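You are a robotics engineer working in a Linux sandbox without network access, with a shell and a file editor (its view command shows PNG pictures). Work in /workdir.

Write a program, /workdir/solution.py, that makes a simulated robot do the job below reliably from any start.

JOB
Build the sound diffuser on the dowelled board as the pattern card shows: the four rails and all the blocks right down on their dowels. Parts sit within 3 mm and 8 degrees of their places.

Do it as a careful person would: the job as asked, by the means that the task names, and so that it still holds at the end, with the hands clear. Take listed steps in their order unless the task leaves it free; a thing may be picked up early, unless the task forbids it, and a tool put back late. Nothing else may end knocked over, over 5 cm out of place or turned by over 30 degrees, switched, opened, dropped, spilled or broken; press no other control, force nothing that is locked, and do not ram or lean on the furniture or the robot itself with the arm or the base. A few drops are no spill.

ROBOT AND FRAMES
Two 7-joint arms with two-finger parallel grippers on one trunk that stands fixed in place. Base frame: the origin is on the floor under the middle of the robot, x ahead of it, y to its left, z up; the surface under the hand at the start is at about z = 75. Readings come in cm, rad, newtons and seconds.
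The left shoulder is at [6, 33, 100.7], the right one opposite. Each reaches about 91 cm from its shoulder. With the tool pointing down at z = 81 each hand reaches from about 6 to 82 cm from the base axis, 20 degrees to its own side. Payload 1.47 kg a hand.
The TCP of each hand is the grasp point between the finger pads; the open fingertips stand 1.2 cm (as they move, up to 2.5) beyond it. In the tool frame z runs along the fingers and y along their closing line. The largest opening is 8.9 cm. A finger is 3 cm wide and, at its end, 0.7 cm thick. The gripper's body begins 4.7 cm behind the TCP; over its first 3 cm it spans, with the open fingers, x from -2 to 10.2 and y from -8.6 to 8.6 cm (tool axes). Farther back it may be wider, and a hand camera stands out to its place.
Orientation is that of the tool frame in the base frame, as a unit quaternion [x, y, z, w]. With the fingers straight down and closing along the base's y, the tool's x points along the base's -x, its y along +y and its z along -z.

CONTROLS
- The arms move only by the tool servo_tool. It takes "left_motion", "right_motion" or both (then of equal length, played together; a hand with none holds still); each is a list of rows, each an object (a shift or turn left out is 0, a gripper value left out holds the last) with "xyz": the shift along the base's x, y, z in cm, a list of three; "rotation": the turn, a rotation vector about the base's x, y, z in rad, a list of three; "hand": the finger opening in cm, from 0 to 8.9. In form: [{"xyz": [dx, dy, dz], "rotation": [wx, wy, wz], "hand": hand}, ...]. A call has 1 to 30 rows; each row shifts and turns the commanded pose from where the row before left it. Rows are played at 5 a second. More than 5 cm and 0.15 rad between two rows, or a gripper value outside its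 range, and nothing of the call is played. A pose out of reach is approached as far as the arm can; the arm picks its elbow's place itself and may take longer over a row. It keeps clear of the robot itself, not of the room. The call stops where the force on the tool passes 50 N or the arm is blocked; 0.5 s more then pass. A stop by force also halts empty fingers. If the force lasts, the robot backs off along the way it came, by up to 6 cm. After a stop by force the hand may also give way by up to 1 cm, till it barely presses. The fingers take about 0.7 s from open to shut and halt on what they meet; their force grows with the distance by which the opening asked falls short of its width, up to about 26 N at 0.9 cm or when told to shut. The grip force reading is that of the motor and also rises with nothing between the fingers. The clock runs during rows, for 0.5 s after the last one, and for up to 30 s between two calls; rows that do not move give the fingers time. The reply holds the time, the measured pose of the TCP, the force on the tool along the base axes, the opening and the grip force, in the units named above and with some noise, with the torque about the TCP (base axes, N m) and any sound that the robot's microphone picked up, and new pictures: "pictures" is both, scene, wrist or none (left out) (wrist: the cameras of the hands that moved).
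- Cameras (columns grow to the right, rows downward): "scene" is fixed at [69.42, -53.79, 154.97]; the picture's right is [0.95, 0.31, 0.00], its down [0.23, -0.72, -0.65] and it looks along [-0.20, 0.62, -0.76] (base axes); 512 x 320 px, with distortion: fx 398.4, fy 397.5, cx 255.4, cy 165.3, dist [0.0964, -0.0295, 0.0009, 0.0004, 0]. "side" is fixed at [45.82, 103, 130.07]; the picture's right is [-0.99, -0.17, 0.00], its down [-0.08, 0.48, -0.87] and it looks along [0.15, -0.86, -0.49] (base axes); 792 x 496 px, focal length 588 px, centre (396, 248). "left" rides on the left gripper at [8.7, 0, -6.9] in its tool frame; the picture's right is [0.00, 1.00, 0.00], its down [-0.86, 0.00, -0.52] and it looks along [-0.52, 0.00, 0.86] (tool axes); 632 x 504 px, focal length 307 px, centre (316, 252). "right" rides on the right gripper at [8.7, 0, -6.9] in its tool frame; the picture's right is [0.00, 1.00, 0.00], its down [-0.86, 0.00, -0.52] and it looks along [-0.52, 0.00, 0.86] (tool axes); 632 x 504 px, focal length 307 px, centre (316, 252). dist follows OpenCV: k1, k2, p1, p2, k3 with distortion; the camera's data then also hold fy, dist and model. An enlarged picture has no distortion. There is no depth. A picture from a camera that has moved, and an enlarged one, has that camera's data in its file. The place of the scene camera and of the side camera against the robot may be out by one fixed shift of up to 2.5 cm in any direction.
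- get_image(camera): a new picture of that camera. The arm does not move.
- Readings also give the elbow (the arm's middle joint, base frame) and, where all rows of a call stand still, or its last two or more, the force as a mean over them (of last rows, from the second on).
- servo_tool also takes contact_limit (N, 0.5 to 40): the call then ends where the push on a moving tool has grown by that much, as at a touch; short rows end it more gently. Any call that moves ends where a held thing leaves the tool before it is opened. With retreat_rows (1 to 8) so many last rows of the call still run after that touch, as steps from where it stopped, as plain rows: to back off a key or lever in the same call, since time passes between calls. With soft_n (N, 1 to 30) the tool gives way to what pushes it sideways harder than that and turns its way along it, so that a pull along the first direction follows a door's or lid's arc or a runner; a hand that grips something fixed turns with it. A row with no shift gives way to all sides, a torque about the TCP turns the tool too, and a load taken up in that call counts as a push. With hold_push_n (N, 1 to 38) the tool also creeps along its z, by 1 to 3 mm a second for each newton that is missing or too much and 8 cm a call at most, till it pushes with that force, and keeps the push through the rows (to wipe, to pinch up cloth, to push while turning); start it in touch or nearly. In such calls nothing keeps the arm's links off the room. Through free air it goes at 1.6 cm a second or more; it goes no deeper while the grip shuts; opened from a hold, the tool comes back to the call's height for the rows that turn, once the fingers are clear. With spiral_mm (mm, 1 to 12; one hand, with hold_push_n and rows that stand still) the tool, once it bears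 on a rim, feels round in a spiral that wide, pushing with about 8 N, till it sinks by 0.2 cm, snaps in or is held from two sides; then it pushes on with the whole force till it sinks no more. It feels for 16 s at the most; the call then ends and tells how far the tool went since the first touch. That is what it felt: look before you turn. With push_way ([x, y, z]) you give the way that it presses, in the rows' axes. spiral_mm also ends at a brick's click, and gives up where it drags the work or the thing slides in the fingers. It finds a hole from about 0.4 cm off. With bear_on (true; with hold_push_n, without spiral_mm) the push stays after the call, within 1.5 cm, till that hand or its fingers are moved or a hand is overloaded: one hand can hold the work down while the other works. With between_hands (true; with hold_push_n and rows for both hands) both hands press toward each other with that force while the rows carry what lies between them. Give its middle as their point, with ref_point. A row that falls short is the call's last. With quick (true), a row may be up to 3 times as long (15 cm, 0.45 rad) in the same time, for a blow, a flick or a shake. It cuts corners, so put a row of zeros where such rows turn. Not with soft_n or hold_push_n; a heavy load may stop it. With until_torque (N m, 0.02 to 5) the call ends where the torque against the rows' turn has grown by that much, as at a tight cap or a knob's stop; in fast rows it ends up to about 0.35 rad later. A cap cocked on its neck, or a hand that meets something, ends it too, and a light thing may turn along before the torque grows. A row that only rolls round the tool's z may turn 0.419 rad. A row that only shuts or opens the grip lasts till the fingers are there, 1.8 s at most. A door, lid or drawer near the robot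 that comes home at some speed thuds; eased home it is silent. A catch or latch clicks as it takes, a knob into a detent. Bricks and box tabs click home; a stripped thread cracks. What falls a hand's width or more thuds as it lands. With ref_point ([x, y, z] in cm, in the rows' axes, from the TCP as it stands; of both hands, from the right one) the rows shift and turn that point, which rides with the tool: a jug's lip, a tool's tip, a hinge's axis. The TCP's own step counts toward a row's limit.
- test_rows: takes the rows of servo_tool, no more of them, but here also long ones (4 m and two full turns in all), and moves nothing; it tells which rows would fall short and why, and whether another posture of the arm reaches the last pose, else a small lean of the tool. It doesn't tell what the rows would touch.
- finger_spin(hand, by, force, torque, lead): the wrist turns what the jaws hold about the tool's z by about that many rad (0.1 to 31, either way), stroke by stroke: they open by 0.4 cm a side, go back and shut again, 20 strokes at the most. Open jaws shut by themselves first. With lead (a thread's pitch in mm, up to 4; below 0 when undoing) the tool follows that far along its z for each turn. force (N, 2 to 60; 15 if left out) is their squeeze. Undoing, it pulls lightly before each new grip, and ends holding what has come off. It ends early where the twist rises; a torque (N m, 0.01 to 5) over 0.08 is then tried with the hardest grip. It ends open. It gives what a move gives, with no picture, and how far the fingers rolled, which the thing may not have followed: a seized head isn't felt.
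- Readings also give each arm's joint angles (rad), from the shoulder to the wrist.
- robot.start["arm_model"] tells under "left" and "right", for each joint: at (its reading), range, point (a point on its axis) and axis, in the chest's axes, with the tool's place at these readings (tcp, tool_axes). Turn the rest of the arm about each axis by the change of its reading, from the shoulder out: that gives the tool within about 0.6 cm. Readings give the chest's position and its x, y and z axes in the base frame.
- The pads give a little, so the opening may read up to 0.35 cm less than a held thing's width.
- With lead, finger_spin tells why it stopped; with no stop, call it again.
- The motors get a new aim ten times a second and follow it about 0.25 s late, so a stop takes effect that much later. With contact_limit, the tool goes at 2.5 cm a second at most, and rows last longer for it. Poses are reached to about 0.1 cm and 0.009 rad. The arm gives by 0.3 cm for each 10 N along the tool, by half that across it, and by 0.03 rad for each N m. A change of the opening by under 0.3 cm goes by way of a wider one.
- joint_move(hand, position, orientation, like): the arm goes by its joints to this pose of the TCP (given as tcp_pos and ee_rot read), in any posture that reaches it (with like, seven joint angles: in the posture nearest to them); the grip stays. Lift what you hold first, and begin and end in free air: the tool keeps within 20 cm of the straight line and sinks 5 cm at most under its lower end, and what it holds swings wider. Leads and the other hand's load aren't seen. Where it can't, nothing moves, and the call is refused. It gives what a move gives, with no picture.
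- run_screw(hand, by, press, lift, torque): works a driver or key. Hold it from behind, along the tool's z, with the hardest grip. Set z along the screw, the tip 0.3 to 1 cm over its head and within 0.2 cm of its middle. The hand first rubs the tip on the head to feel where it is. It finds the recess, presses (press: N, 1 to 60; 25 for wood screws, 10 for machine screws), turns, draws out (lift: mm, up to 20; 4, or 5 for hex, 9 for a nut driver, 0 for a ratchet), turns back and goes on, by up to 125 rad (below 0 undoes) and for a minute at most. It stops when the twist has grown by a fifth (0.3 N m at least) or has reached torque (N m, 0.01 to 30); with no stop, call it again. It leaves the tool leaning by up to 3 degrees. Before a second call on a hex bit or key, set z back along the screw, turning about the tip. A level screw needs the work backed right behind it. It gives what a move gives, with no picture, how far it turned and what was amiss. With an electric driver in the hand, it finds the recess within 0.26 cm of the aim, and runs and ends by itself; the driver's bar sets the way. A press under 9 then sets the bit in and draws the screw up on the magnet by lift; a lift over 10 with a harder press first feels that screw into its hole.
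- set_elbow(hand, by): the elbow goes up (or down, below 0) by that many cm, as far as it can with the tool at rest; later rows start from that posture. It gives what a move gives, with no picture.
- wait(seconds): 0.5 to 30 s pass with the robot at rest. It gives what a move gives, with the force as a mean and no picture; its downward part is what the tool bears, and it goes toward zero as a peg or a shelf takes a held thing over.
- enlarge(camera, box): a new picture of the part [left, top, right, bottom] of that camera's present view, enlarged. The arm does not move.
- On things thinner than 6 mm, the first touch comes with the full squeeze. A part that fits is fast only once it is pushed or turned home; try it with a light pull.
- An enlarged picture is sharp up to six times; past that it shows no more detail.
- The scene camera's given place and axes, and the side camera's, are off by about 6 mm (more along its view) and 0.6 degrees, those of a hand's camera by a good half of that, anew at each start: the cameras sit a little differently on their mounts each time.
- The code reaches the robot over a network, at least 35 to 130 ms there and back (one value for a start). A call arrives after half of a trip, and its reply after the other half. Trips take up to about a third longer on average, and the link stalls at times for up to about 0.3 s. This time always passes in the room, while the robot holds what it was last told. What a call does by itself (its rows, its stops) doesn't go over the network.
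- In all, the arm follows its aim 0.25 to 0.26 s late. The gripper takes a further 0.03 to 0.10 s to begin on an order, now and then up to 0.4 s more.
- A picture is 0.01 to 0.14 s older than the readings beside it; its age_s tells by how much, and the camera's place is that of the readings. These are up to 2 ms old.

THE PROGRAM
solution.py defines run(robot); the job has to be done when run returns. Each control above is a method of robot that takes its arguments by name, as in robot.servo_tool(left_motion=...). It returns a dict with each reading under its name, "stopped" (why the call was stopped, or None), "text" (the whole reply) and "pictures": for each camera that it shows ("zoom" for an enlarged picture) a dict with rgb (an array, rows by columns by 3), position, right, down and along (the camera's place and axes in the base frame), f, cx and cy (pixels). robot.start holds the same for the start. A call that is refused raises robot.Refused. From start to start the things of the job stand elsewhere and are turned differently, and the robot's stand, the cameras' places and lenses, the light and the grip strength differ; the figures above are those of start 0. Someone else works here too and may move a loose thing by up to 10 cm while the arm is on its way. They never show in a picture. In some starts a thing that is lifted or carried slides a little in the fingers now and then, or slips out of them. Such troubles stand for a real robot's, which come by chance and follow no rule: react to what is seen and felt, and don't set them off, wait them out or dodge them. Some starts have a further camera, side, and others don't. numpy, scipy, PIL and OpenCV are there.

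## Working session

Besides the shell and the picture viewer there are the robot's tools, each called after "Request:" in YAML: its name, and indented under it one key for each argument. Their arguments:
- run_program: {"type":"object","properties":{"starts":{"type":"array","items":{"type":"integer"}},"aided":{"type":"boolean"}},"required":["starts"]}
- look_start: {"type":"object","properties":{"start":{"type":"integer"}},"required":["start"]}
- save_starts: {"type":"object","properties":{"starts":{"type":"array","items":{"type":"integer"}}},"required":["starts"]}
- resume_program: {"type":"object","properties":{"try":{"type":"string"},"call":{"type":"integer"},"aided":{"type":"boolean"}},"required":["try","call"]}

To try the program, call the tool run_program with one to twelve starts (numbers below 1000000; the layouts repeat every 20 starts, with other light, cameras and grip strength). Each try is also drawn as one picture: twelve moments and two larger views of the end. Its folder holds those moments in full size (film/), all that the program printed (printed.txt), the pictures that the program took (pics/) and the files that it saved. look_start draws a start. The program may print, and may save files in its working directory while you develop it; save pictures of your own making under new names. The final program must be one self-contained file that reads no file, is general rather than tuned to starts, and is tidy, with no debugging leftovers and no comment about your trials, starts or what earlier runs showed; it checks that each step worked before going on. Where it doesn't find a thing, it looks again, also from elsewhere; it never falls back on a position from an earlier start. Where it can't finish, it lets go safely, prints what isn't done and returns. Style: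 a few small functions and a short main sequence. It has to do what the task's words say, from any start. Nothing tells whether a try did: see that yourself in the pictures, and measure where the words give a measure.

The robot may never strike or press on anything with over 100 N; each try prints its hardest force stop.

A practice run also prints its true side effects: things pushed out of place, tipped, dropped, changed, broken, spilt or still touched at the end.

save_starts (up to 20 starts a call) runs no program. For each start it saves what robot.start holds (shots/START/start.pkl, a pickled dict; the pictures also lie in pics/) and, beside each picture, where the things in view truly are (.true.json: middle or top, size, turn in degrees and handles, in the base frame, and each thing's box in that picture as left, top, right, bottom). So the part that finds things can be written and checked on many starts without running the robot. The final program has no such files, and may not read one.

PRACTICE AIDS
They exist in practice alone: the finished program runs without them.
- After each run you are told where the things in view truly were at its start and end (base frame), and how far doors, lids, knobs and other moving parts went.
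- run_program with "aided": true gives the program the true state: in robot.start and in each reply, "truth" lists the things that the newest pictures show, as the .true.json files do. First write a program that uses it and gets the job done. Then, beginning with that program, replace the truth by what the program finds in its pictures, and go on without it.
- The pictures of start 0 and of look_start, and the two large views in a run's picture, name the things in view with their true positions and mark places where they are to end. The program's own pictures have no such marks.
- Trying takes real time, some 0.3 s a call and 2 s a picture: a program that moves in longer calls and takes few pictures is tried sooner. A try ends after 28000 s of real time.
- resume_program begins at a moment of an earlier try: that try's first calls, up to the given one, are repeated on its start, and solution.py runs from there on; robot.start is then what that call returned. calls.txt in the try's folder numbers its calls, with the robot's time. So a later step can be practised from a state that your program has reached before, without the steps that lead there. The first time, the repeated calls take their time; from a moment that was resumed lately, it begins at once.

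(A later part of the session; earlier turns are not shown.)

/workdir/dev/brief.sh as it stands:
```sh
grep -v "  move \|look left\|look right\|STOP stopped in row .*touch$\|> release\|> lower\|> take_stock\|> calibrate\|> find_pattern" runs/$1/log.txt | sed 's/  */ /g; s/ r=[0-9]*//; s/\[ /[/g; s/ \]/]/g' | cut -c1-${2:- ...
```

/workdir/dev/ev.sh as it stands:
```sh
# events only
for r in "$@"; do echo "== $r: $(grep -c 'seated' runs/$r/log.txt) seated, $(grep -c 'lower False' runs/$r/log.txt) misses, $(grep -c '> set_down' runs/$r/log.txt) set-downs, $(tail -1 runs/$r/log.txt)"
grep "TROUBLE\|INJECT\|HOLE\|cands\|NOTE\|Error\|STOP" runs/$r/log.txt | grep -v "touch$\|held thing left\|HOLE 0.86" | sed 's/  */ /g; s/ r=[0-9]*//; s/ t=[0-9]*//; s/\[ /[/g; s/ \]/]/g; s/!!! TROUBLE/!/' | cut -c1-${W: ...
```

Request:
run_program:
  starts: [37,38,40,41,42,43,46,50,55,59,68,89]

```text
start 37: the program ran to its end; ended at 1095 s after 549 calls; force stops 0; side effects: none; picture: runs/021_start37/film.png
truly, at the start (base frame, cm): dowelled board middle [48.7, 29.6, 76.7], turned -91.0 degrees; edge rail middle [48.0, 48.0, 76.3], turned 2.0 degrees; edge rail middle [51.8, 42.8, 76.3], turned 0.0 degrees; edge rail middle [58.3, 12.3, 76.3], turned 0.0 degrees; edge rail middle [55.4, 7.5, 76.3], turned 6.0 degrees; short diffuser block middle [41.3, 66.6, 77.5], turned -53.0 degrees; short diffuser block middle [41.4, 53.5, 77.5], turned -113.0 degrees; short diffuser block middle [36.0, -1.8, 77.5], turned -117.0 degrees; short diffuser block middle [37.1, -12.0, 77.5], turned -135.0 degrees; middle diffuser block middle [36.3, 60.1, 78.8], turned -90.0 degrees; middle diffuser block middle [49.9, 55.0, 78.8], turned -106.0 degrees; middle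 diffuser block middle [44.6, -0.2, 78.8], turned -85.0 degrees; middle diffuser block middle [47.2, -10.3, 78.8], turned -158.0 degrees; long diffuser block middle [49.0, 68.6, 80.0], turned 7.0 degrees; long diffuser block middle [57.1, 54.3, 80.0], turned -71.0 degrees; long diffuser block middle [54.8, -0.4, 80.0], turned -119.0 degrees
truly, at the end (base frame, cm): dowelled board middle [48.7, 29.6, 76.7], turned -91.0 degrees; edge rail middle [58.2, 30.2, 78.1], turned -91.0 degrees; edge rail middle [39.2, 28.9, 78.1], turned 89.0 degrees; edge rail middle [48.0, 39.1, 78.1], turned -1.0 degrees; edge rail middle [49.3, 20.1, 78.1], turned 0.0 degrees; short diffuser block middle [46.6, 36.0, 79.3], turned 180.0 degrees; short diffuser block middle [42.1, 23.2, 79.3], turned 90.0 degrees; short diffuser block middle [50.8, 27.4, 79.3], turned 90.0 degrees; short diffuser block middle [42.2, 31.8, 79.3], turned -1.0 degrees; middle diffuser block middle [42.3, 36.1, 80.5], turned 0.0 degrees; middle diffuser block middle [50.9, 31.7, 80.5], turned -1.0 degrees; middle diffuser block middle [46.5, 27.4, 80.5], turned 0.0 degrees; middle diffuser block middle [55.1, 23.0, 80.5], turned 0.0 degrees; long diffuser block middle [46.5, 23.1, 81.8], turned -91.0 degrees; long diffuser block middle [50.9, 36.0, 81.8], turned 180.0 degrees; long diffuser block middle [55.1, 31.6, 81.8], turned 0.0 degrees
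the orange part slipped out of the fingers
The diffuser is built.

start 38: the program ran to its end; ended at 1041 s after 499 calls; force stops 0; side effects: none; picture: runs/021_start38/film.png
truly, at the start (base frame, cm): dowelled board middle [41.8, 13.7, 76.7], turned -93.0 degrees; edge rail middle [38.4, 34.3, 76.3], turned -5.0 degrees; edge rail middle [38.6, 28.2, 76.3], turned 5.0 degrees; edge rail middle [36.3, -2.6, 76.3], turned 1.0 degrees; edge rail middle [37.9, -6.6, 76.3], turned 1.0 degrees; short diffuser block middle [27.4, 46.7, 77.5], turned -92.0 degrees; short diffuser block middle [23.9, 29.7, 77.5], turned -90.0 degrees; short diffuser block middle [26.8, -14.0, 77.5], turned -74.0 degrees; short diffuser block middle [28.2, -22.6, 77.5], turned -75.0 degrees; middle diffuser block middle [34.9, 49.7, 78.8], turned -89.0 degrees; middle diffuser block middle [35.1, 42.6, 78.8], turned -95.0 degrees; middle diffuser block middle [37.7, -11.3, 78.8], turned -87.0 degrees; middle diffuser block middle [37.0, -22.3, 78.8], turned 78.0 degrees; long diffuser block middle [44.0, 50.4, 80.0], turned -84.0 degrees; long diffuser block middle [43.3, 39.9, 80.0], turned -97.0 degrees; long diffuser block middle [45.2, -13.0, 80.0], turned -95.0 degrees
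truly, at the end (base frame, cm): dowelled board middle [41.8, 13.7, 76.7], turned -93.0 degrees; edge rail middle [32.3, 13.4, 78.1], turned 87.0 degrees; edge rail middle [42.2, 4.2, 78.1], turned 177.0 degrees; edge rail middle [41.4, 23.2, 78.1], turned 177.0 degrees; edge rail middle [51.4, 14.1, 78.1], turned 87.0 degrees; short diffuser block middle [43.8, 11.5, 79.3], turned 177.0 degrees; short diffuser block middle [35.1, 7.6, 79.3], turned 87.0 degrees; short diffuser block middle [40.0, 20.2, 79.3], turned -3.0 degrees; short diffuser block middle [35.5, 16.1, 79.3], turned 88.0 degrees; middle diffuser block middle [39.6, 11.7, 80.5], turned 87.0 degrees; middle diffuser block middle [44.1, 15.7, 80.5], turned 177.0 degrees; middle diffuser block middle [35.6, 20.4, 80.5], turned -3.0 degrees; middle diffuser block middle [48.0, 7.0, 80.5], turned 87.0 degrees; long diffuser block middle [39.4, 7.4, 81.8], turned 87.0 degrees; long diffuser block middle [44.2, 20.1, 81.8], turned 178.0 degrees; long diffuser block middle [35.3, 11.8, 81.8], turned 87.0 degrees
The diffuser is built.

start 40: the program ran to its end; ended at 1094 s after 556 calls; force stops 0; side effects: none; picture: runs/021_start40/film.png
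truly, at the start (base frame, cm): dowelled board middle [55.8, 18.0, 76.7], turned -96.0 degrees; edge rail middle [55.0, 36.6, 76.3], turned -3.0 degrees; edge rail middle [56.8, 32.8, 76.3], turned 0.0 degrees; edge rail middle [55.7, 4.0, 76.3], turned -1.0 degrees; edge rail middle [60.1, -2.0, 76.3], turned -7.0 degrees; short diffuser block middle [50.7, 56.8, 77.5], turned -81.0 degrees; short diffuser block middle [41.0, 41.9, 77.5], turned -90.0 degrees; short diffuser block middle [40.3, -0.3, 77.5], turned -112.0 degrees; short diffuser block middle [45.9, -17.2, 77.5], turned -83.0 degrees; middle diffuser block middle [58.9, 56.3, 78.8], turned -64.0 degrees; middle diffuser block middle [52.0, 44.2, 78.8], turned -93.0 degrees; middle diffuser block middle [49.8, -8.0, 78.8], turned -81.0 degrees; middle diffuser block middle [53.7, -19.8, 78.8], turned -124.0 degrees; long diffuser block middle [64.7, 42.2, 80.0], turned -85.0 degrees; long diffuser block middle [58.1, 44.5, 80.0], turned -81.0 degrees; long diffuser block middle [57.9, -9.1, 80.0], turned -89.0 degrees
truly, at the end (base frame, cm): dowelled board middle [55.8, 18.0, 76.7], turned -96.0 degrees; edge rail middle [55.6, 8.5, 78.1], turned -6.0 degrees; edge rail middle [46.3, 18.2, 78.1], turned 84.0 degrees; edge rail middle [56.0, 27.5, 78.1], turned 174.0 degrees; edge rail middle [65.3, 17.8, 78.1], turned -96.0 degrees; short diffuser block middle [49.6, 20.8, 79.3], turned -96.0 degrees; short diffuser block middle [48.7, 12.3, 79.3], turned -6.0 degrees; short diffuser block middle [57.7, 15.7, 79.3], turned 84.0 degrees; short diffuser block middle [54.3, 24.7, 79.3], turned -6.0 degrees; middle diffuser block middle [58.1, 19.9, 80.5], turned -96.0 degrees; middle diffuser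 block middle [53.4, 16.1, 80.5], turned -6.0 degrees; middle diffuser block middle [61.5, 10.9, 80.5], turned 175.0 degrees; middle diffuser block middle [50.0, 25.1, 80.5], turned -96.0 degrees; long diffuser block middle [53.0, 11.8, 81.8], turned -6.0 degrees; long diffuser block middle [49.1, 16.5, 81.8], turned 84.0 degrees; long diffuser block middle [58.6, 24.2, 81.8], turned -6.0 degrees
The diffuser is built.

start 41: the program ran to its end; ended at 1591 s after 738 calls; force stops 0; side effects: none; picture: runs/021_start41/film.png
truly, at the start (base frame, cm): dowelled board middle [49.9, 22.8, 76.7], turned -100.0 degrees; edge rail middle [48.4, 42.8, 76.3], turned -11.0 degrees; edge rail middle [48.1, 37.6, 76.3], turned 2.0 degrees; edge rail middle [47.9, 8.0, 76.3], turned -2.0 degrees; edge rail middle [51.1, 3.1, 76.3], turned 6.0 degrees; short diffuser block middle [38.7, 60.1, 77.5], turned -104.0 degrees; short diffuser block middle [34.6, 46.2, 77.5], turned -86.0 degrees; short diffuser block middle [37.2, -0.3, 77.5], turned -74.0 degrees; short diffuser block middle [36.3, -7.9, 77.5], turned -73.0 degrees; middle diffuser block middle [46.3, 62.4, 78.8], turned 53.0 degrees; middle diffuser block middle [45.0, 51.7, 78.8], turned -66.0 degrees; middle diffuser block middle [45.8, -2.9, 78.8], turned -69.0 degrees; middle diffuser block middle [48.6, -13.5, 78.8], turned 144.0 degrees; long diffuser block middle [53.9, 59.2, 80.0], turned -93.0 degrees; long diffuser block middle [53.4, 51.0, 80.0], turned -125.0 degrees; long diffuser block middle [56.7, -3.8, 80.0], turned -117.0 degrees
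truly, at the end (base frame, cm): dowelled board middle [49.9, 22.8, 76.7], turned -100.0 degrees; edge rail middle [59.5, 22.0, 78.1], turned -100.0 degrees; edge rail middle [49.1, 13.3, 78.1], turned -10.0 degrees; edge rail middle [50.7, 32.3, 78.1], turned -10.0 degrees; edge rail middle [40.4, 23.5, 78.1], turned 80.0 degrees; short diffuser block middle [51.7, 20.3, 79.3], turned 170.0 degrees; short diffuser block middle [42.5, 17.5, 79.3], turned -100.0 degrees; short diffuser block middle [48.9, 29.5, 79.3], turned -9.0 degrees; short diffuser block middle [43.9, 26.0, 79.3], turned 81.0 degrees; middle diffuser block middle [52.4, 24.5, 80.5], turned 170.0 degrees; middle diffuser block middle [44.7, 30.2, 80.5], turned -100.0 degrees; middle diffuser block middle [47.5, 21.0, 80.5], turned 79.0 degrees; middle diffuser block middle [55.2, 15.3, 80.5], turned -10.0 degrees; long diffuser block middle [46.8, 16.8, 81.8], turned 170.0 degrees; long diffuser block middle [53.1, 28.8, 81.8], turned -9.0 degrees; long diffuser block middle [43.2, 21.7, 81.8], turned -10.0 degrees
the hand met something on its way
the hand met something on its way
the part is not seen in the fingers
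the part is not seen in the fingers
the part is not seen in the fingers
the part is not seen in the fingers
the part is not seen in the fingers
the part is not seen in the fingers
the board was not where it had been
something is in the way of the fingers
the board was not where it had been
The diffuser is built.

start 42: the program ran to its end; ended at 1223 s after 603 calls; force stops 0; side effects: none; picture: runs/021_start42/film.png
truly, at the start (base frame, cm): dowelled board middle [53.6, 8.5, 76.7], turned -86.0 degrees; edge rail middle [56.1, 27.7, 76.3], turned 1.0 degrees; edge rail middle [54.8, 23.6, 76.3], turned -2.0 degrees; edge rail middle [58.9, -6.9, 76.3], turned 0.0 degrees; edge rail middle [61.6, -10.9, 76.3], turned -1.0 degrees; short diffuser block middle [40.0, 43.3, 77.5], turned -109.0 degrees; short diffuser block middle [41.4, 31.9, 77.5], turned -67.0 degrees; short diffuser block middle [45.7, -17.2, 77.5], turned -110.0 degrees; short diffuser block middle [56.9, -36.3, 77.5], turned 134.0 degrees; middle diffuser block middle [50.5, 41.2, 78.8], turned -77.0 degrees; middle diffuser block middle [49.6, 33.1, 78.8], turned -92.0 degrees; middle diffuser block middle [40.9, -9.6, 78.8], turned -93.0 degrees; middle diffuser block middle [53.2, -24.3, 78.8], turned -50.0 degrees; long diffuser block middle [58.0, 46.0, 80.0], turned -103.0 degrees; long diffuser block middle [58.0, 33.7, 80.0], turned -93.0 degrees; long diffuser block middle [58.3, -17.0, 80.0], turned -104.0 degrees
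truly, at the end (base frame, cm): dowelled board middle [53.6, 8.5, 76.7], turned -86.0 degrees; edge rail middle [63.0, 9.8, 78.1], turned -86.0 degrees; edge rail middle [52.2, 17.9, 78.1], turned 4.0 degrees; edge rail middle [44.2, 7.0, 78.1], turned -87.0 degrees; edge rail middle [54.9, -1.0, 78.1], turned 4.0 degrees; short diffuser block middle [47.0, 10.2, 79.3], turned 94.0 degrees; short diffuser block middle [55.9, 6.4, 79.3], turned 93.0 degrees; short diffuser block middle [51.0, 14.8, 79.3], turned 3.0 degrees; short diffuser block middle [47.5, 1.6, 79.3], turned 4.0 degrees; middle diffuser block middle [51.6, 6.2, 80.5], turned -86.0 degrees; middle diffuser block middle [55.6, 10.7, 80.5], turned -86.0 degrees; middle diffuser block middle [60.4, 2.4, 80.5], turned -176.0 degrees; middle diffuser block middle [46.7, 14.5, 80.5], turned 93.0 degrees; long diffuser block middle [55.3, 15.0, 81.8], turned -86.0 degrees; long diffuser block middle [47.3, 5.9, 81.8], turned -86.0 degrees; long diffuser block middle [59.9, 11.0, 81.8], turned 95.0 degrees
the hand met something on its way
The diffuser is built.

start 43: the program ran to its end; ended at 1759 s after 856 calls; force stops 0; side effects: none; picture: runs/021_start43/film.png
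truly, at the start (base frame, cm): dowelled board middle [54.9, 24.7, 76.7], turned -88.0 degrees; edge rail middle [56.9, 42.4, 76.3], turned 5.0 degrees; edge rail middle [56.8, 37.8, 76.3], turned 0.0 degrees; edge rail middle [62.9, 9.2, 76.3], turned 3.0 degrees; edge rail middle [59.4, 3.9, 76.3], turned 3.0 degrees; short diffuser block middle [41.2, 55.8, 77.5], turned -71.0 degrees; short diffuser block middle [41.8, 45.3, 77.5], turned -64.0 degrees; short diffuser block middle [42.5, 0.0, 77.5], turned -65.0 degrees; short diffuser block middle [43.5, -13.4, 77.5], turned -78.0 degrees; middle diffuser block middle [50.2, 58.2, 78.8], turned -59.0 degrees; middle diffuser block middle [39.7, 36.9, 78.8], turned -87.0 degrees; middle diffuser block middle [53.8, -3.2, 78.8], turned -95.0 degrees; middle diffuser block middle [51.5, -12.5, 78.8], turned -62.0 degrees; long diffuser block middle [58.4, 56.0, 80.0], turned -82.0 degrees; long diffuser block middle [64.5, 49.5, 80.0], turned -79.0 degrees; long diffuser block middle [60.6, -3.9, 80.0], turned -92.0 degrees
truly, at the end (base frame, cm): dowelled board middle [54.9, 24.7, 76.7], turned -88.0 degrees; edge rail middle [53.7, 34.1, 78.1], turned 2.0 degrees; edge rail middle [64.3, 25.9, 78.1], turned -88.0 degrees; edge rail middle [45.4, 23.4, 78.1], turned 92.0 degrees; edge rail middle [58.7, 6.6, 76.3], turned 2.0 degrees; short diffuser block middle [41.2, 55.8, 77.5], turned -71.0 degrees; short diffuser block middle [41.8, 45.3, 77.5], turned -64.0 degrees; short diffuser block middle [42.5, 0.0, 77.5], turned -65.0 degrees; short diffuser block middle [43.5, -13.4, 77.5], turned -78.0 degrees; middle diffuser block middle [50.2, 58.2, 78.8], turned -59.0 degrees; middle diffuser block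 middle [39.7, 36.9, 78.8], turned -87.0 degrees; middle diffuser block middle [53.8, -3.2, 78.8], turned -95.0 degrees; middle diffuser block middle [51.5, -12.5, 78.8], turned -62.0 degrees; long diffuser block middle [58.4, 56.0, 80.0], turned -82.0 degrees; long diffuser block middle [64.5, 49.5, 80.0], turned -79.0 degrees; long diffuser block middle [46.0, 8.1, 80.0], turned -92.0 degrees
the rail part slipped out of the fingers
the arm did not get where it should
the rail part did not stay in its place
the part is not seen in the fingers
the part is not seen in the fingers
the part is not seen in the fingers
the part is not seen in the fingers
the part is not seen in the fingers
the part is not seen in the fingers
the part is not seen in the fingers
the part is not seen in the fingers
the part is not seen in the fingers
the part is not seen in the fingers
the part is not seen in the fingers
the part is not seen in the fingers
Not done, still to be seated: rail, cream, teal, cream, orange, teal, orange, brown, cream, brown, cream, orange, teal, orange, brown, teal, brown

start 46: the program ran to its end; ended at 1277 s after 613 calls; force stops 0; side effects: none; picture: runs/021_start46/film.png
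truly, at the start (base frame, cm): dowelled board middle [41.1, 17.6, 76.7], turned -96.0 degrees; edge rail middle [40.8, 36.9, 76.3], turned 1.0 degrees; edge rail middle [38.5, 31.8, 76.3], turned 2.0 degrees; edge rail middle [40.9, 3.4, 76.3], turned 1.0 degrees; edge rail middle [42.9, -0.6, 76.3], turned -3.0 degrees; short diffuser block middle [29.1, 63.4, 77.5], turned -22.0 degrees; short diffuser block middle [24.6, 33.5, 77.5], turned -109.0 degrees; short diffuser block middle [35.7, -11.5, 77.5], turned -87.0 degrees; short diffuser block middle [35.8, -29.5, 77.5], turned 18.0 degrees; middle diffuser block middle [37.1, 50.4, 78.8], turned -95.0 degrees; middle diffuser block middle [35.3, 43.4, 78.8], turned -91.0 degrees; middle diffuser block middle [25.1, -0.2, 78.8], turned -101.0 degrees; middle diffuser block middle [33.5, -17.6, 78.8], turned -95.0 degrees; long diffuser block middle [44.0, 51.1, 80.0], turned -104.0 degrees; long diffuser block middle [42.7, 43.1, 80.0], turned -101.0 degrees; long diffuser block middle [43.3, -8.4, 80.0], turned -80.0 degrees
truly, at the end (base frame, cm): dowelled board middle [41.1, 17.6, 76.7], turned -96.0 degrees; edge rail middle [40.9, 8.1, 78.1], turned 174.0 degrees; edge rail middle [41.4, 27.1, 78.1], turned -6.0 degrees; edge rail middle [50.7, 17.3, 78.1], turned 84.0 degrees; edge rail middle [31.6, 17.8, 78.1], turned -96.0 degrees; short diffuser block middle [39.7, 24.2, 79.3], turned 84.0 degrees; short diffuser block middle [43.0, 15.2, 79.3], turned 83.0 degrees; short diffuser block middle [34.9, 20.4, 79.3], turned -6.0 degrees; short diffuser block middle [34.0, 11.9, 79.3], turned 84.0 degrees; middle diffuser block middle [38.7, 15.7, 80.5], turned 83.0 degrees; middle diffuser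 block middle [35.4, 24.7, 80.5], turned -96.0 degrees; middle diffuser block middle [43.5, 19.5, 80.5], turned -6.0 degrees; middle diffuser block middle [46.8, 10.4, 80.5], turned 174.0 degrees; long diffuser block middle [44.0, 23.8, 81.8], turned -6.0 degrees; long diffuser block middle [34.5, 16.1, 81.8], turned 83.0 degrees; long diffuser block middle [38.3, 11.4, 81.8], turned 174.0 degrees
the hand met something on its way
the orange part slipped out of the fingers
the orange part slipped out of the fingers
The diffuser is built.

start 50: the program ran to its end; ended at 1218 s after 594 calls; force stops 0; side effects: none; picture: runs/021_start50/film.png
truly, at the start (base frame, cm): dowelled board middle [48.7, 29.4, 76.7], turned -1.0 degrees; edge rail middle [49.1, 47.4, 76.3], turned 0.0 degrees; edge rail middle [52.0, 42.6, 76.3], turned 2.0 degrees; edge rail middle [55.6, 13.1, 76.3], turned 1.0 degrees; edge rail middle [53.9, 8.4, 76.3], turned -4.0 degrees; short diffuser block middle [35.8, 63.0, 77.5], turned -110.0 degrees; short diffuser block middle [35.1, 50.1, 77.5], turned 62.0 degrees; short diffuser block middle [42.3, -1.0, 77.5], turned -83.0 degrees; short diffuser block middle [51.6, 0.3, 77.5], turned -37.0 degrees; middle diffuser block middle [46.7, 62.8, 78.8], turned -90.0 degrees; middle diffuser block middle [49.0, 53.3, 78.8], turned -78.0 degrees; middle diffuser block middle [34.4, 8.6, 78.8], turned -85.0 degrees; middle diffuser block middle [34.8, -5.0, 78.8], turned -71.0 degrees; long diffuser block middle [59.8, 63.5, 80.0], turned -73.0 degrees; long diffuser block middle [58.9, 55.9, 80.0], turned -112.0 degrees; long diffuser block middle [59.8, 3.1, 80.0], turned -88.0 degrees
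truly, at the end (base frame, cm): dowelled board middle [48.7, 29.4, 76.7], turned -1.0 degrees; edge rail middle [48.1, 38.9, 78.1], turned -1.0 degrees; edge rail middle [58.2, 30.1, 78.1], turned -91.0 degrees; edge rail middle [49.3, 20.0, 78.1], turned 179.0 degrees; edge rail middle [39.2, 28.8, 78.1], turned 89.0 degrees; short diffuser block middle [50.8, 27.2, 79.3], turned 179.0 degrees; short diffuser block middle [42.1, 23.1, 79.3], turned -2.0 degrees; short diffuser block middle [42.3, 31.7, 79.3], turned 88.0 degrees; short diffuser block middle [46.6, 35.9, 79.3], turned -1.0 degrees; middle diffuser block middle [55.0, 22.8, 80.5], turned 180.0 degrees; middle diffuser block middle [46.5, 27.3, 80.5], turned -1.0 degrees; middle diffuser block middle [42.3, 36.0, 80.5], turned -1.0 degrees; middle diffuser block middle [50.9, 31.5, 80.5], turned -1.0 degrees; long diffuser block middle [46.4, 23.0, 81.8], turned 89.0 degrees; long diffuser block middle [42.2, 27.4, 81.8], turned 89.0 degrees; long diffuser block middle [50.9, 35.8, 81.8], turned -2.0 degrees
the fingers missed the part
the rail part does not go onto its dowels
The diffuser is built.

start 55: the program ran to its end; ended at 1143 s after 560 calls; force stops 0; side effects: none; picture: runs/021_start55/film.png
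truly, at the start (base frame, cm): dowelled board middle [53.6, 22.3, 76.7], turned -7.0 degrees; edge rail middle [58.0, 40.8, 76.3], turned 2.0 degrees; edge rail middle [53.3, 36.5, 76.3], turned -178.0 degrees; edge rail middle [56.0, 8.2, 76.3], turned 1.0 degrees; edge rail middle [56.3, 3.3, 76.3], turned -2.0 degrees; short diffuser block middle [46.6, 55.2, 77.5], turned -97.0 degrees; short diffuser block middle [39.7, 40.1, 77.5], turned -88.0 degrees; short diffuser block middle [48.1, -2.9, 77.5], turned -75.0 degrees; short diffuser block middle [43.0, -17.2, 77.5], turned 85.0 degrees; middle diffuser block middle [56.3, 57.8, 78.8], turned -100.0 degrees; middle diffuser block middle [54.0, 48.4, 78.8], turned -65.0 degrees; middle diffuser block middle [40.4, 6.8, 78.8], turned -93.0 degrees; middle diffuser block middle [52.8, -15.5, 78.8], turned -99.0 degrees; long diffuser block middle [64.4, 56.2, 80.0], turned -115.0 degrees; long diffuser block middle [60.6, 47.6, 80.0], turned -83.0 degrees; long diffuser block middle [64.6, -3.4, 80.0], turned -109.0 degrees
truly, at the end (base frame, cm): dowelled board middle [53.6, 22.3, 76.7], turned -7.0 degrees; edge rail middle [53.2, 12.8, 78.1], turned -7.0 degrees; edge rail middle [54.0, 31.8, 78.1], turned 173.0 degrees; edge rail middle [44.1, 22.7, 78.1], turned 83.0 degrees; edge rail middle [63.1, 21.9, 78.1], turned 83.0 degrees; short diffuser block middle [55.5, 19.9, 79.3], turned 173.0 degrees; short diffuser block middle [46.4, 16.7, 79.3], turned -7.0 degrees; short diffuser block middle [47.5, 25.3, 79.3], turned 82.0 degrees; short diffuser block middle [52.3, 29.0, 79.3], turned 83.0 degrees; middle diffuser block middle [59.2, 15.1, 80.5], turned 173.0 degrees; middle diffuser block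 middle [56.0, 24.2, 80.5], turned -97.0 degrees; middle diffuser block middle [51.2, 20.4, 80.5], turned 83.0 degrees; middle diffuser block middle [48.0, 29.5, 80.5], turned -7.0 degrees; long diffuser block middle [47.0, 21.0, 81.8], turned 83.0 degrees; long diffuser block middle [50.7, 16.2, 81.8], turned 173.0 degrees; long diffuser block middle [60.3, 23.6, 81.8], turned 83.0 degrees
the fingers missed the part
The diffuser is built.

start 59: the program ran to its end; ended at 1117 s after 534 calls; force stops 0; side effects: none; picture: runs/021_start59/film.png
truly, at the start (base frame, cm): dowelled board middle [44.3, 13.2, 76.7], turned -96.0 degrees; edge rail middle [45.9, 32.3, 76.3], turned -3.0 degrees; edge rail middle [47.7, 28.2, 76.3], turned 0.0 degrees; edge rail middle [42.9, -2.8, 76.3], turned -1.0 degrees; edge rail middle [46.8, -6.5, 76.3], turned 2.0 degrees; short diffuser block middle [43.8, 57.1, 77.5], turned 81.0 degrees; short diffuser block middle [32.3, 29.8, 77.5], turned -97.0 degrees; short diffuser block middle [41.6, -18.1, 77.5], turned -114.0 degrees; short diffuser block middle [33.1, -15.0, 77.5], turned 148.0 degrees; middle diffuser block middle [37.8, 45.2, 78.8], turned -86.0 degrees; middle diffuser block middle [39.7, 37.5, 78.8], turned -93.0 degrees; middle diffuser block middle [42.2, -11.6, 78.8], turned -82.0 degrees; middle diffuser block middle [53.0, -25.4, 78.8], turned -69.0 degrees; long diffuser block middle [48.3, 50.2, 80.0], turned -111.0 degrees; long diffuser block middle [48.5, 43.2, 80.0], turned -90.0 degrees; long diffuser block middle [49.1, -12.4, 80.0], turned -99.0 degrees
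truly, at the end (base frame, cm): dowelled board middle [44.3, 13.2, 76.7], turned -96.0 degrees; edge rail middle [44.1, 3.7, 78.1], turned 175.0 degrees; edge rail middle [44.4, 22.7, 78.1], turned -6.0 degrees; edge rail middle [53.8, 13.0, 78.1], turned 84.0 degrees; edge rail middle [34.7, 13.4, 78.1], turned -96.0 degrees; short diffuser block middle [42.8, 19.8, 79.3], turned 173.0 degrees; short diffuser block middle [46.2, 10.8, 79.3], turned 85.0 degrees; short diffuser block middle [37.2, 7.4, 79.3], turned 84.0 degrees; short diffuser block middle [38.0, 16.0, 79.3], turned -6.0 degrees; middle diffuser block middle [46.6, 15.1, 80.5], turned -95.0 degrees; middle diffuser block middle [41.9, 11.3, 80.5], turned -6.0 degrees; middle diffuser block middle [50.1, 6.1, 80.5], turned 175.0 degrees; middle diffuser block middle [38.5, 20.3, 80.5], turned -6.0 degrees; long diffuser block middle [41.5, 7.0, 81.8], turned 175.0 degrees; long diffuser block middle [37.6, 11.7, 81.8], turned -96.0 degrees; long diffuser block middle [47.0, 19.4, 81.8], turned -95.0 degrees
the fingers missed the part
The diffuser is built.

start 68: the program ran to its end; ended at 1567 s after 768 calls; force stops 0; side effects: none; picture: runs/021_start68/film.png
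truly, at the start (base frame, cm): dowelled board middle [49.4, 19.4, 76.7], turned -90.0 degrees; edge rail middle [53.0, 36.7, 76.3], turned -1.0 degrees; edge rail middle [51.4, 32.9, 76.3], turned -3.0 degrees; edge rail middle [44.3, 5.0, 76.3], turned -11.0 degrees; edge rail middle [52.7, -0.9, 76.3], turned 4.0 degrees; short diffuser block middle [53.2, 58.3, 77.5], turned -10.0 degrees; short diffuser block middle [34.9, 34.1, 77.5], turned -107.0 degrees; short diffuser block middle [36.0, -5.3, 77.5], turned -78.0 degrees; short diffuser block middle [38.9, -15.7, 77.5], turned -108.0 degrees; middle diffuser block middle [36.4, 52.3, 78.8], turned -104.0 degrees; middle diffuser block middle [46.6, 42.7, 78.8], turned -70.0 degrees; middle diffuser block middle [46.3, -11.6, 78.8], turned -108.0 degrees; middle diffuser block middle [45.6, -21.8, 78.8], turned -14.0 degrees; long diffuser block middle [53.2, 50.3, 80.0], turned -103.0 degrees; long diffuser block middle [55.4, 42.6, 80.0], turned -108.0 degrees; long diffuser block middle [55.0, -7.1, 80.0], turned -109.0 degrees
truly, at the end (base frame, cm): dowelled board middle [49.4, 19.5, 76.7], turned -90.0 degrees; edge rail middle [58.9, 20.3, 78.1], turned -90.0 degrees; edge rail middle [40.0, 18.6, 78.1], turned 90.0 degrees; edge rail middle [48.6, 28.9, 78.1], turned 0.0 degrees; edge rail middle [50.2, 9.9, 78.1], turned 0.0 degrees; short diffuser block middle [47.3, 25.9, 79.3], turned -1.0 degrees; short diffuser block middle [43.0, 13.0, 79.3], turned 0.0 degrees; short diffuser block middle [51.6, 17.3, 79.3], turned 180.0 degrees; short diffuser block middle [43.0, 21.6, 79.3], turned 90.0 degrees; middle diffuser block middle [51.6, 21.6, 80.5], turned -90.0 degrees; middle diffuser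 block middle [47.3, 17.3, 80.5], turned -180.0 degrees; middle diffuser block middle [55.9, 13.0, 80.5], turned 180.0 degrees; middle diffuser block middle [43.0, 25.9, 80.5], turned 90.0 degrees; long diffuser block middle [51.6, 25.9, 81.8], turned 0.0 degrees; long diffuser block middle [47.3, 13.0, 81.8], turned 90.0 degrees; long diffuser block middle [43.0, 17.3, 81.8], turned 0.0 degrees
the orange part slipped out of the fingers
the orange part slipped out of the fingers
the hand met something on its way
the hand met something on its way
the hand met something on its way
the hand met something on its way
the hand met something on its way
the hand met something on its way
the hand met something on its way
the brown part slipped out of the fingers
the brown part slipped out of the fingers
The diffuser is built.

start 89: the program ran to its end; ended at 1118 s after 551 calls; force stops 0; side effects: none; picture: runs/021_start89/film.png
truly, at the start (base frame, cm): dowelled board middle [47.7, 18.9, 76.7], turned -94.0 degrees; edge rail middle [51.9, 37.7, 76.3], turned 8.0 degrees; edge rail middle [51.8, 32.8, 76.3], turned 0.0 degrees; edge rail middle [54.1, 4.0, 76.3], turned 172.0 degrees; edge rail middle [53.3, -1.4, 76.3], turned -4.0 degrees; short diffuser block middle [35.4, 55.2, 77.5], turned -80.0 degrees; short diffuser block middle [37.7, 48.3, 77.5], turned -90.0 degrees; short diffuser block middle [42.0, -7.3, 77.5], turned -93.0 degrees; short diffuser block middle [50.9, -25.3, 77.5], turned -135.0 degrees; middle diffuser block middle [45.5, 51.8, 78.8], turned 18.0 degrees; middle diffuser block middle [46.4, 43.9, 78.8], turned -109.0 degrees; middle diffuser block middle [49.8, -7.1, 78.8], turned -86.0 degrees; middle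 diffuser block middle [39.1, -14.0, 78.8], turned -84.0 degrees; long diffuser block middle [53.7, 55.2, 80.0], turned -89.0 degrees; long diffuser block middle [55.8, 47.5, 80.0], turned -121.0 degrees; long diffuser block middle [57.8, -8.6, 80.0], turned -102.0 degrees
truly, at the end (base frame, cm): dowelled board middle [47.7, 18.9, 76.7], turned -94.0 degrees; edge rail middle [38.2, 18.7, 78.1], turned 86.0 degrees; edge rail middle [47.6, 28.4, 78.1], turned -4.0 degrees; edge rail middle [57.3, 19.1, 78.1], turned 86.0 degrees; edge rail middle [47.9, 9.4, 78.1], turned 176.0 degrees; short diffuser block middle [46.0, 25.5, 79.3], turned -94.0 degrees; short diffuser block middle [49.7, 16.6, 79.3], turned -3.0 degrees; short diffuser block middle [41.4, 21.4, 79.3], turned -4.0 degrees; short diffuser block middle [40.9, 12.9, 79.3], turned -94.0 degrees; middle diffuser block middle [50.0, 20.9, 80.5], turned -93.0 degrees; middle diffuser block middle [41.7, 25.7, 80.5], turned -3.0 degrees; middle diffuser block middle [45.5, 16.9, 80.5], turned -4.0 degrees; middle diffuser block middle [53.7, 12.0, 80.5], turned 177.0 degrees; long diffuser block middle [45.2, 12.6, 81.8], turned 86.0 degrees; long diffuser block middle [41.2, 17.2, 81.8], turned 86.0 degrees; long diffuser block middle [54.3, 20.6, 81.8], turned -4.0 degrees
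the fingers missed the part
The diffuser is built.
```

```bash
cd /workdir && W=130 bash dev/ev.sh 021_start{43,41} | grep -v cands; bash dev/brief.sh 021_start43 170 | grep -v HOLE | sed -n 8,90p
```

```text
== 021_start43: 3 seated, 0 misses, 45 set-downs, [856 t=1759 r=3890] end
[92] ! the rail part slipped out of the fingers [59.42 3.97 86.35]
[114] ! the arm did not get where it should
[561] ! the rail part did not stay in its place [54.94 45.71 84.4]
[659] ! the part is not seen in the fingers
[677] ! the part is not seen in the fingers
[694] ! the part is not seen in the fingers
[711] ! the part is not seen in the fingers
[728] ! the part is not seen in the fingers
[745] ! the part is not seen in the fingers
[762] ! the part is not seen in the fingers
[779] ! the part is not seen in the fingers
[796] ! the part is not seen in the fingers
[813] ! the part is not seen in the fingers
[830] ! the part is not seen in the fingers
[847] ! the part is not seen in the fingers
== 021_start41: 20 seated, 0 misses, 12 set-downs, [738 t=1591 r=3628] end
[87] ! the hand met something on its way [51.08 2.67 79.99]
[123] ! the hand met something on its way [47.54 7.54 79.97]
[143] ! the part is not seen in the fingers
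[179] ! the part is not seen in the fingers
[196] ! the part is not seen in the fingers
[213] ! the part is not seen in the fingers
[230] ! the part is not seen in the fingers
[247] ! the part is not seen in the fingers
[343] ! the board was not where it had been [50.36 22.89 75.9]
[461] ! something is in the way of the fingers [45.5 51.35 78.75]
[541] ! the board was not where it had been [50.37 22.9 75.9]
[32 t=91] fit rail 0.95 [63.02 9.21 76.3] [3.3 0. 0.] moved [0.05 -0.02 0.] [0.2 0. 0.]
[35 t=100] > seat slot rail [-9.5 -0.8] [0. 0. 0.] [180. 0. 0.] 
[38 t=106] fit board 0.98 [54.92 24.71 75.9] [2.6 0. 0.] moved [-0.06 0.05 0.] [0.1 0. 0.]
[38 t=106] load 0.87 in hand [0.06 -0. -2.03] slid [0.06 -0. -0.1] [0. -0.1 0.1]
[40 t=111] fit board 0.93 [54.92 24.77 75.9] [2.6 0. 0.] moved [0. 0.06 0.] [-0. 0. 0.]
[40 t=111] load 0.88 in hand [0.04 0.04 -2.05] slid [-0.02 0.05 -0.02] [-0.1 0. -0.1]
[45 t=119] < lower True high -0.09 entry 1.7 off [0.03 -0.03] turn [-0.1 -0.2 -0.2] aside [0. 0.]
[48 t=122] seated rail 0.93 dz -0.07
[48 t=122] > pick rail@[56.94 42.4 76.3] [5. 0. 0.] left [0. 0. 1.8] [180. 0. 0.] 
[51 t=125] fit rail 0.93 [56.98 42.46 76.3] [5.1 0. 0.] moved [0.05 0.06 0.] [0. 0. 0.]
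[54 t=134] > seat slot rail [-0.8 9.5] [0. 0. 0.] [180. 0. 0.] 
[57 t=139] fit board 0.96 [55.01 24.7 75.9] [2.6 0. 0.] moved [0.1 -0.07 0.] [0. 0. 0.]
[57 t=139] load 0.88 in hand [0.07 -0.07 -1.9] slid [-0.07 -0.07 -0.13] [-0. 0. 0.2]
[59 t=144] fit board 0.85 [55.08 24.76 75.9] [2.6 0. 0.] moved [0.07 0.05 0.] [0. 0. 0.]
[59 t=144] load 0.92 in hand [0.09 -0.04 -1.89] slid [0.01 0.02 0.] [0. -0. -0.1]
[64 t=153] < lower True high -0.13 entry 2.6 off [-0.04 0.] turn [0.4 0. -0.] aside [-0.01 0.12]
[67 t=156] seated rail 0.96 dz -0.17
[67 t=156] > move_aside teal@[60.84 -3.78 80.] [-2.1 0. 0.] 
[67 t=156] > pick teal@[60.84 -3.78 80.] [-2.1 0. 0.] right [0. 0. 4.2] [90. 0. 0.] 
[71 t=166] fit teal 0.97 [60.6 -3.75 80.] [-1.5 0. 0.] moved [-0.25 0.01 0.] [0.6 0. 0.]
[74 t=173] > set_down right 
[75 t=173] place teal@[46.08 8.26 80.] [-1.8 0. 0.] hand [46.09 8.34 84.24] [88.2 0.1 -0.]
[78 t=178] load 0.86 in hand [0.03 0.03 -4.37] slid [0.11 0.03 -0.13] [0.2 0.8 0.5]
[83 t=189] > pick rail@[59.47 4. 76.3] [3. 0. 0.] left [0. 0. 1.8] [0. 0. 0.] 
[87 t=199] fit rail 0.95 [59.5 3.87 76.3] [3.1 0. 0.] moved [0.02 -0.13 0.] [0.1 0. 0.]
[90 t=208] > seat slot rail [9.5 0.8] [0. 0. 0.] [0. 0. 0.] 
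[91 t=210] STOP stopped in row 7 (left hand): the held thing left the tool; the commanded pose is now the measured one
[92 t=211] !!! TROUBLE the rail part slipped out of the fingers [59.42 3.97 86.35]
[92 t=211] > recover ([59.42 3.97 86.35]) 
[92 t=211] > look_around [59.42 3.97 86.35] 
[103 t=226] cands rail ['0.98[56.9 37.7 76.3][0. 0. 1.]', '0.90[59.4 1.9 75.8][0. 1. 0.]', '0.90[59.4 1.9 75.8][0. 1. 0.]']
[103 t=226] < take_stock rail[59.4 1.9 75.8][0. 1. 0.][0, 0, 0, 0, 0]
[103 t=226] > move_aside rail@[59.41 1.93 75.8] [2.2 0. 90.] 
[103 t=226] > pick rail@[59.41 1.93 75.8] [2.2 0. 90.] left [3.95 2. 0.] [180. 0. 90.] 
[106 t=260] fit rail 0.99 [59.43 1.95 75.8] [2.1 0. 90.] moved [0.02 0. -0.02] [0. -0. 0.]
[109 t=269] > set_down left 
[110 t=269] place rail@[51.98 47.13 84.4] [92.2 -90. 0.] hand [49.91 47.05 88.32] [-177.8 89.7 0.]
[113 t=278] load 0.86 in hand [3.93 -0.05 -2.29] slid [0.02 -0.05 -0.19] [0.2 0.2 0.1]
[114 t=282] !!! TROUBLE the arm did not get where it should
[114 t=282] > recover () 
[114 t=282] > set_down left 
[116 t=282] place rail@[59.48 44.13 84.4] [-178.4 -90. 0.] hand [59.61 41.88 88.35] [-100.5 89.4 -12.3]
[119 t=288] load 0.72 in hand [3.96 0.04 -2.15] slid [0.03 0.09 0.14] [0.1 -1.1 -0.]
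[124 t=299] > move_aside rail@[59.5 44.19 84.4] [-178.5 -90. 0.] 
[124 t=299] > pick rail@[59.5 44.19 84.4] [-178.5 -90. 0.] left [8.6 0. 0.] [90. 0. 90.] 
[125 t=302] > untangle 
[126 t=305] < untangle [28. -24. -18. 121. -7. 83. 12.]
[129 t=308] fit rail 0.89 [59.5 44.39 84.4] [-178.2 -90. 0.] moved [0. -0.2 0.01] [0. 0. 0.3]
[132 t=315] > set_down left 
[133 t=315] place rail@[54.98 47.13 84.4] [-178.2 -90. 0.] hand [54.98 47.02 92.91] [-88.2 0.1 -0.]
[136 t=318] load 0.78 in hand [0.04 -0.01 -8.66] slid [0.13 -0.01 -0.15] [-0.2 0.2 -0.]
[141 t=327] > move_aside rail@[55.12 47.2 84.4] [-178.9 -90. 0.] 
[141 t=327] > pick rail@[55.12 47.2 84.4] [-178.9 -90. 0.] left [8.6 0. 0.] [90. 0. 90.] 
[144 t=330] fit rail 0.78 [55.13 47.12 84.4] [-178.6 -90. 0.] moved [0. 0.08 0.01] [0. 0. 0.3]
[147 t=337] > set_down left 
[148 t=337] place rail@[57.98 6.63 84.4] [-178.5 -90. 0.] hand [57.98 6.54 93.25] [-88.5 0.1 -0.]
[151 t=344] load 0.73 in hand [-0.15 0.04 -8.83] slid [-0.08 0.04 0.02] [-0. -0.2 -0.1]
[156 t=353] > move_aside rail@[57.82 6.72 84.4] [-178.5 -90. 0.] 
[156 t=353] > pick rail@[57.82 6.72 84.4] [-178.5 -90. 0.] left [8.6 0. 0.] [90. 0. 90.] 
[159 t=355] fit rail 0.83 [57.86 6.69 84.4] [-178.1 -90. 0.] moved [0. 0.03 0.04] [0. 0. 0.4]
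[162 t=362] > set_down left 
[163 t=362] place rail@[54.98 45.63 84.4] [-178.2 -90. 0.] hand [54.98 45.67 93.04] [-88.2 0.1 -0.]
[166 t=369] load 0.81 in hand [0.27 0.04 -8.88] slid [0.22 0.04 -0.24] [0. 0.2 -0.]
[171 t=378] > move_aside rail@[54.86 45.69 84.4] [-178.4 -90. 0.] 
[171 t=378] > pick rail@[54.86 45.69 84.4] [-178.4 -90. 0.] left [8.6 0. 0.] [90. 0. 90.] 
[174 t=381] fit rail 0.74 [54.88 45.69 84.4] [-179.8 -90. 0.] moved [0. 0.01 0.02] [0. 0. -1.5]
[177 t=388] > set_down left 
[178 t=388] place rail@[57.98 6.63 84.4] [179.5 -90. 0.] hand [57.98 6.72 93.06] [-90.5 -0.1 0.]
[181 t=395] load 0.74 in hand [0.04 0.07 -8.71] slid [-0.04 0.07 -0.05] [0.1 -0.5 -0.1]
[186 t=404] > move_aside rail@[57.94 6.79 84.4] [177.2 -90. 0.] 
[186 t=404] > pick rail@[57.94 6.79 84.4] [177.2 -90. 0.] left [8.6 0. 0.] [90. 0. 90.] 
[189 t=407] fit rail 0.71 [57.96 6.77 84.4] [177.5 -90. 0.] moved [0. 0.02 0.02] [0. 0. 0.2]
[192 t=414] > set_down left 
[193 t=414] place rail@[54.98 45.63 84.4] [176.9 -90. 0.] hand [54.99 45.85 93.13] [-93.1 0.2 -0.]
[196 t=420] load 0.84 in hand [0.44 0.06 -8.97] slid [0.19 0.06 -0.24] [0.3 0.3 0.4]
[201 t=430] > move_aside rail@[55.09 45.71 84.4] [176.2 -90. 0.] 
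[201 t=430] > pick rail@[55.09 45.71 84.4] [176.2 -90. 0.] left [8.6 0. 0.] [90. 0. 90.] 
[204 t=433] fit rail 0.86 [55.07 45.63 84.4] [176.6 -90. 0.] moved [0. 0.08 -0.01] [0. 0. 0.3]
[207 t=440] > set_down left 
[208 t=440] place rail@[57.98 6.63 84.4] [176.1 -90. 0.] hand [57.98 6.55 93.01] [-93.9 0.1 -0.]
[211 t=447] load 0.77 in hand [-0.17 0.06 -8.62] slid [-0.11 0.06 -0.01] [0. -0.5 0.1]
[216 t=456] > move_aside rail@[58.01 6.72 84.4] [177.8 -90. 0.] 
[216 t=456] > pick rail@[58.01 6.72 84.4] [177.8 -90. 0.] left [8.6 0. 0.] [-90. 0. -90.] 
```

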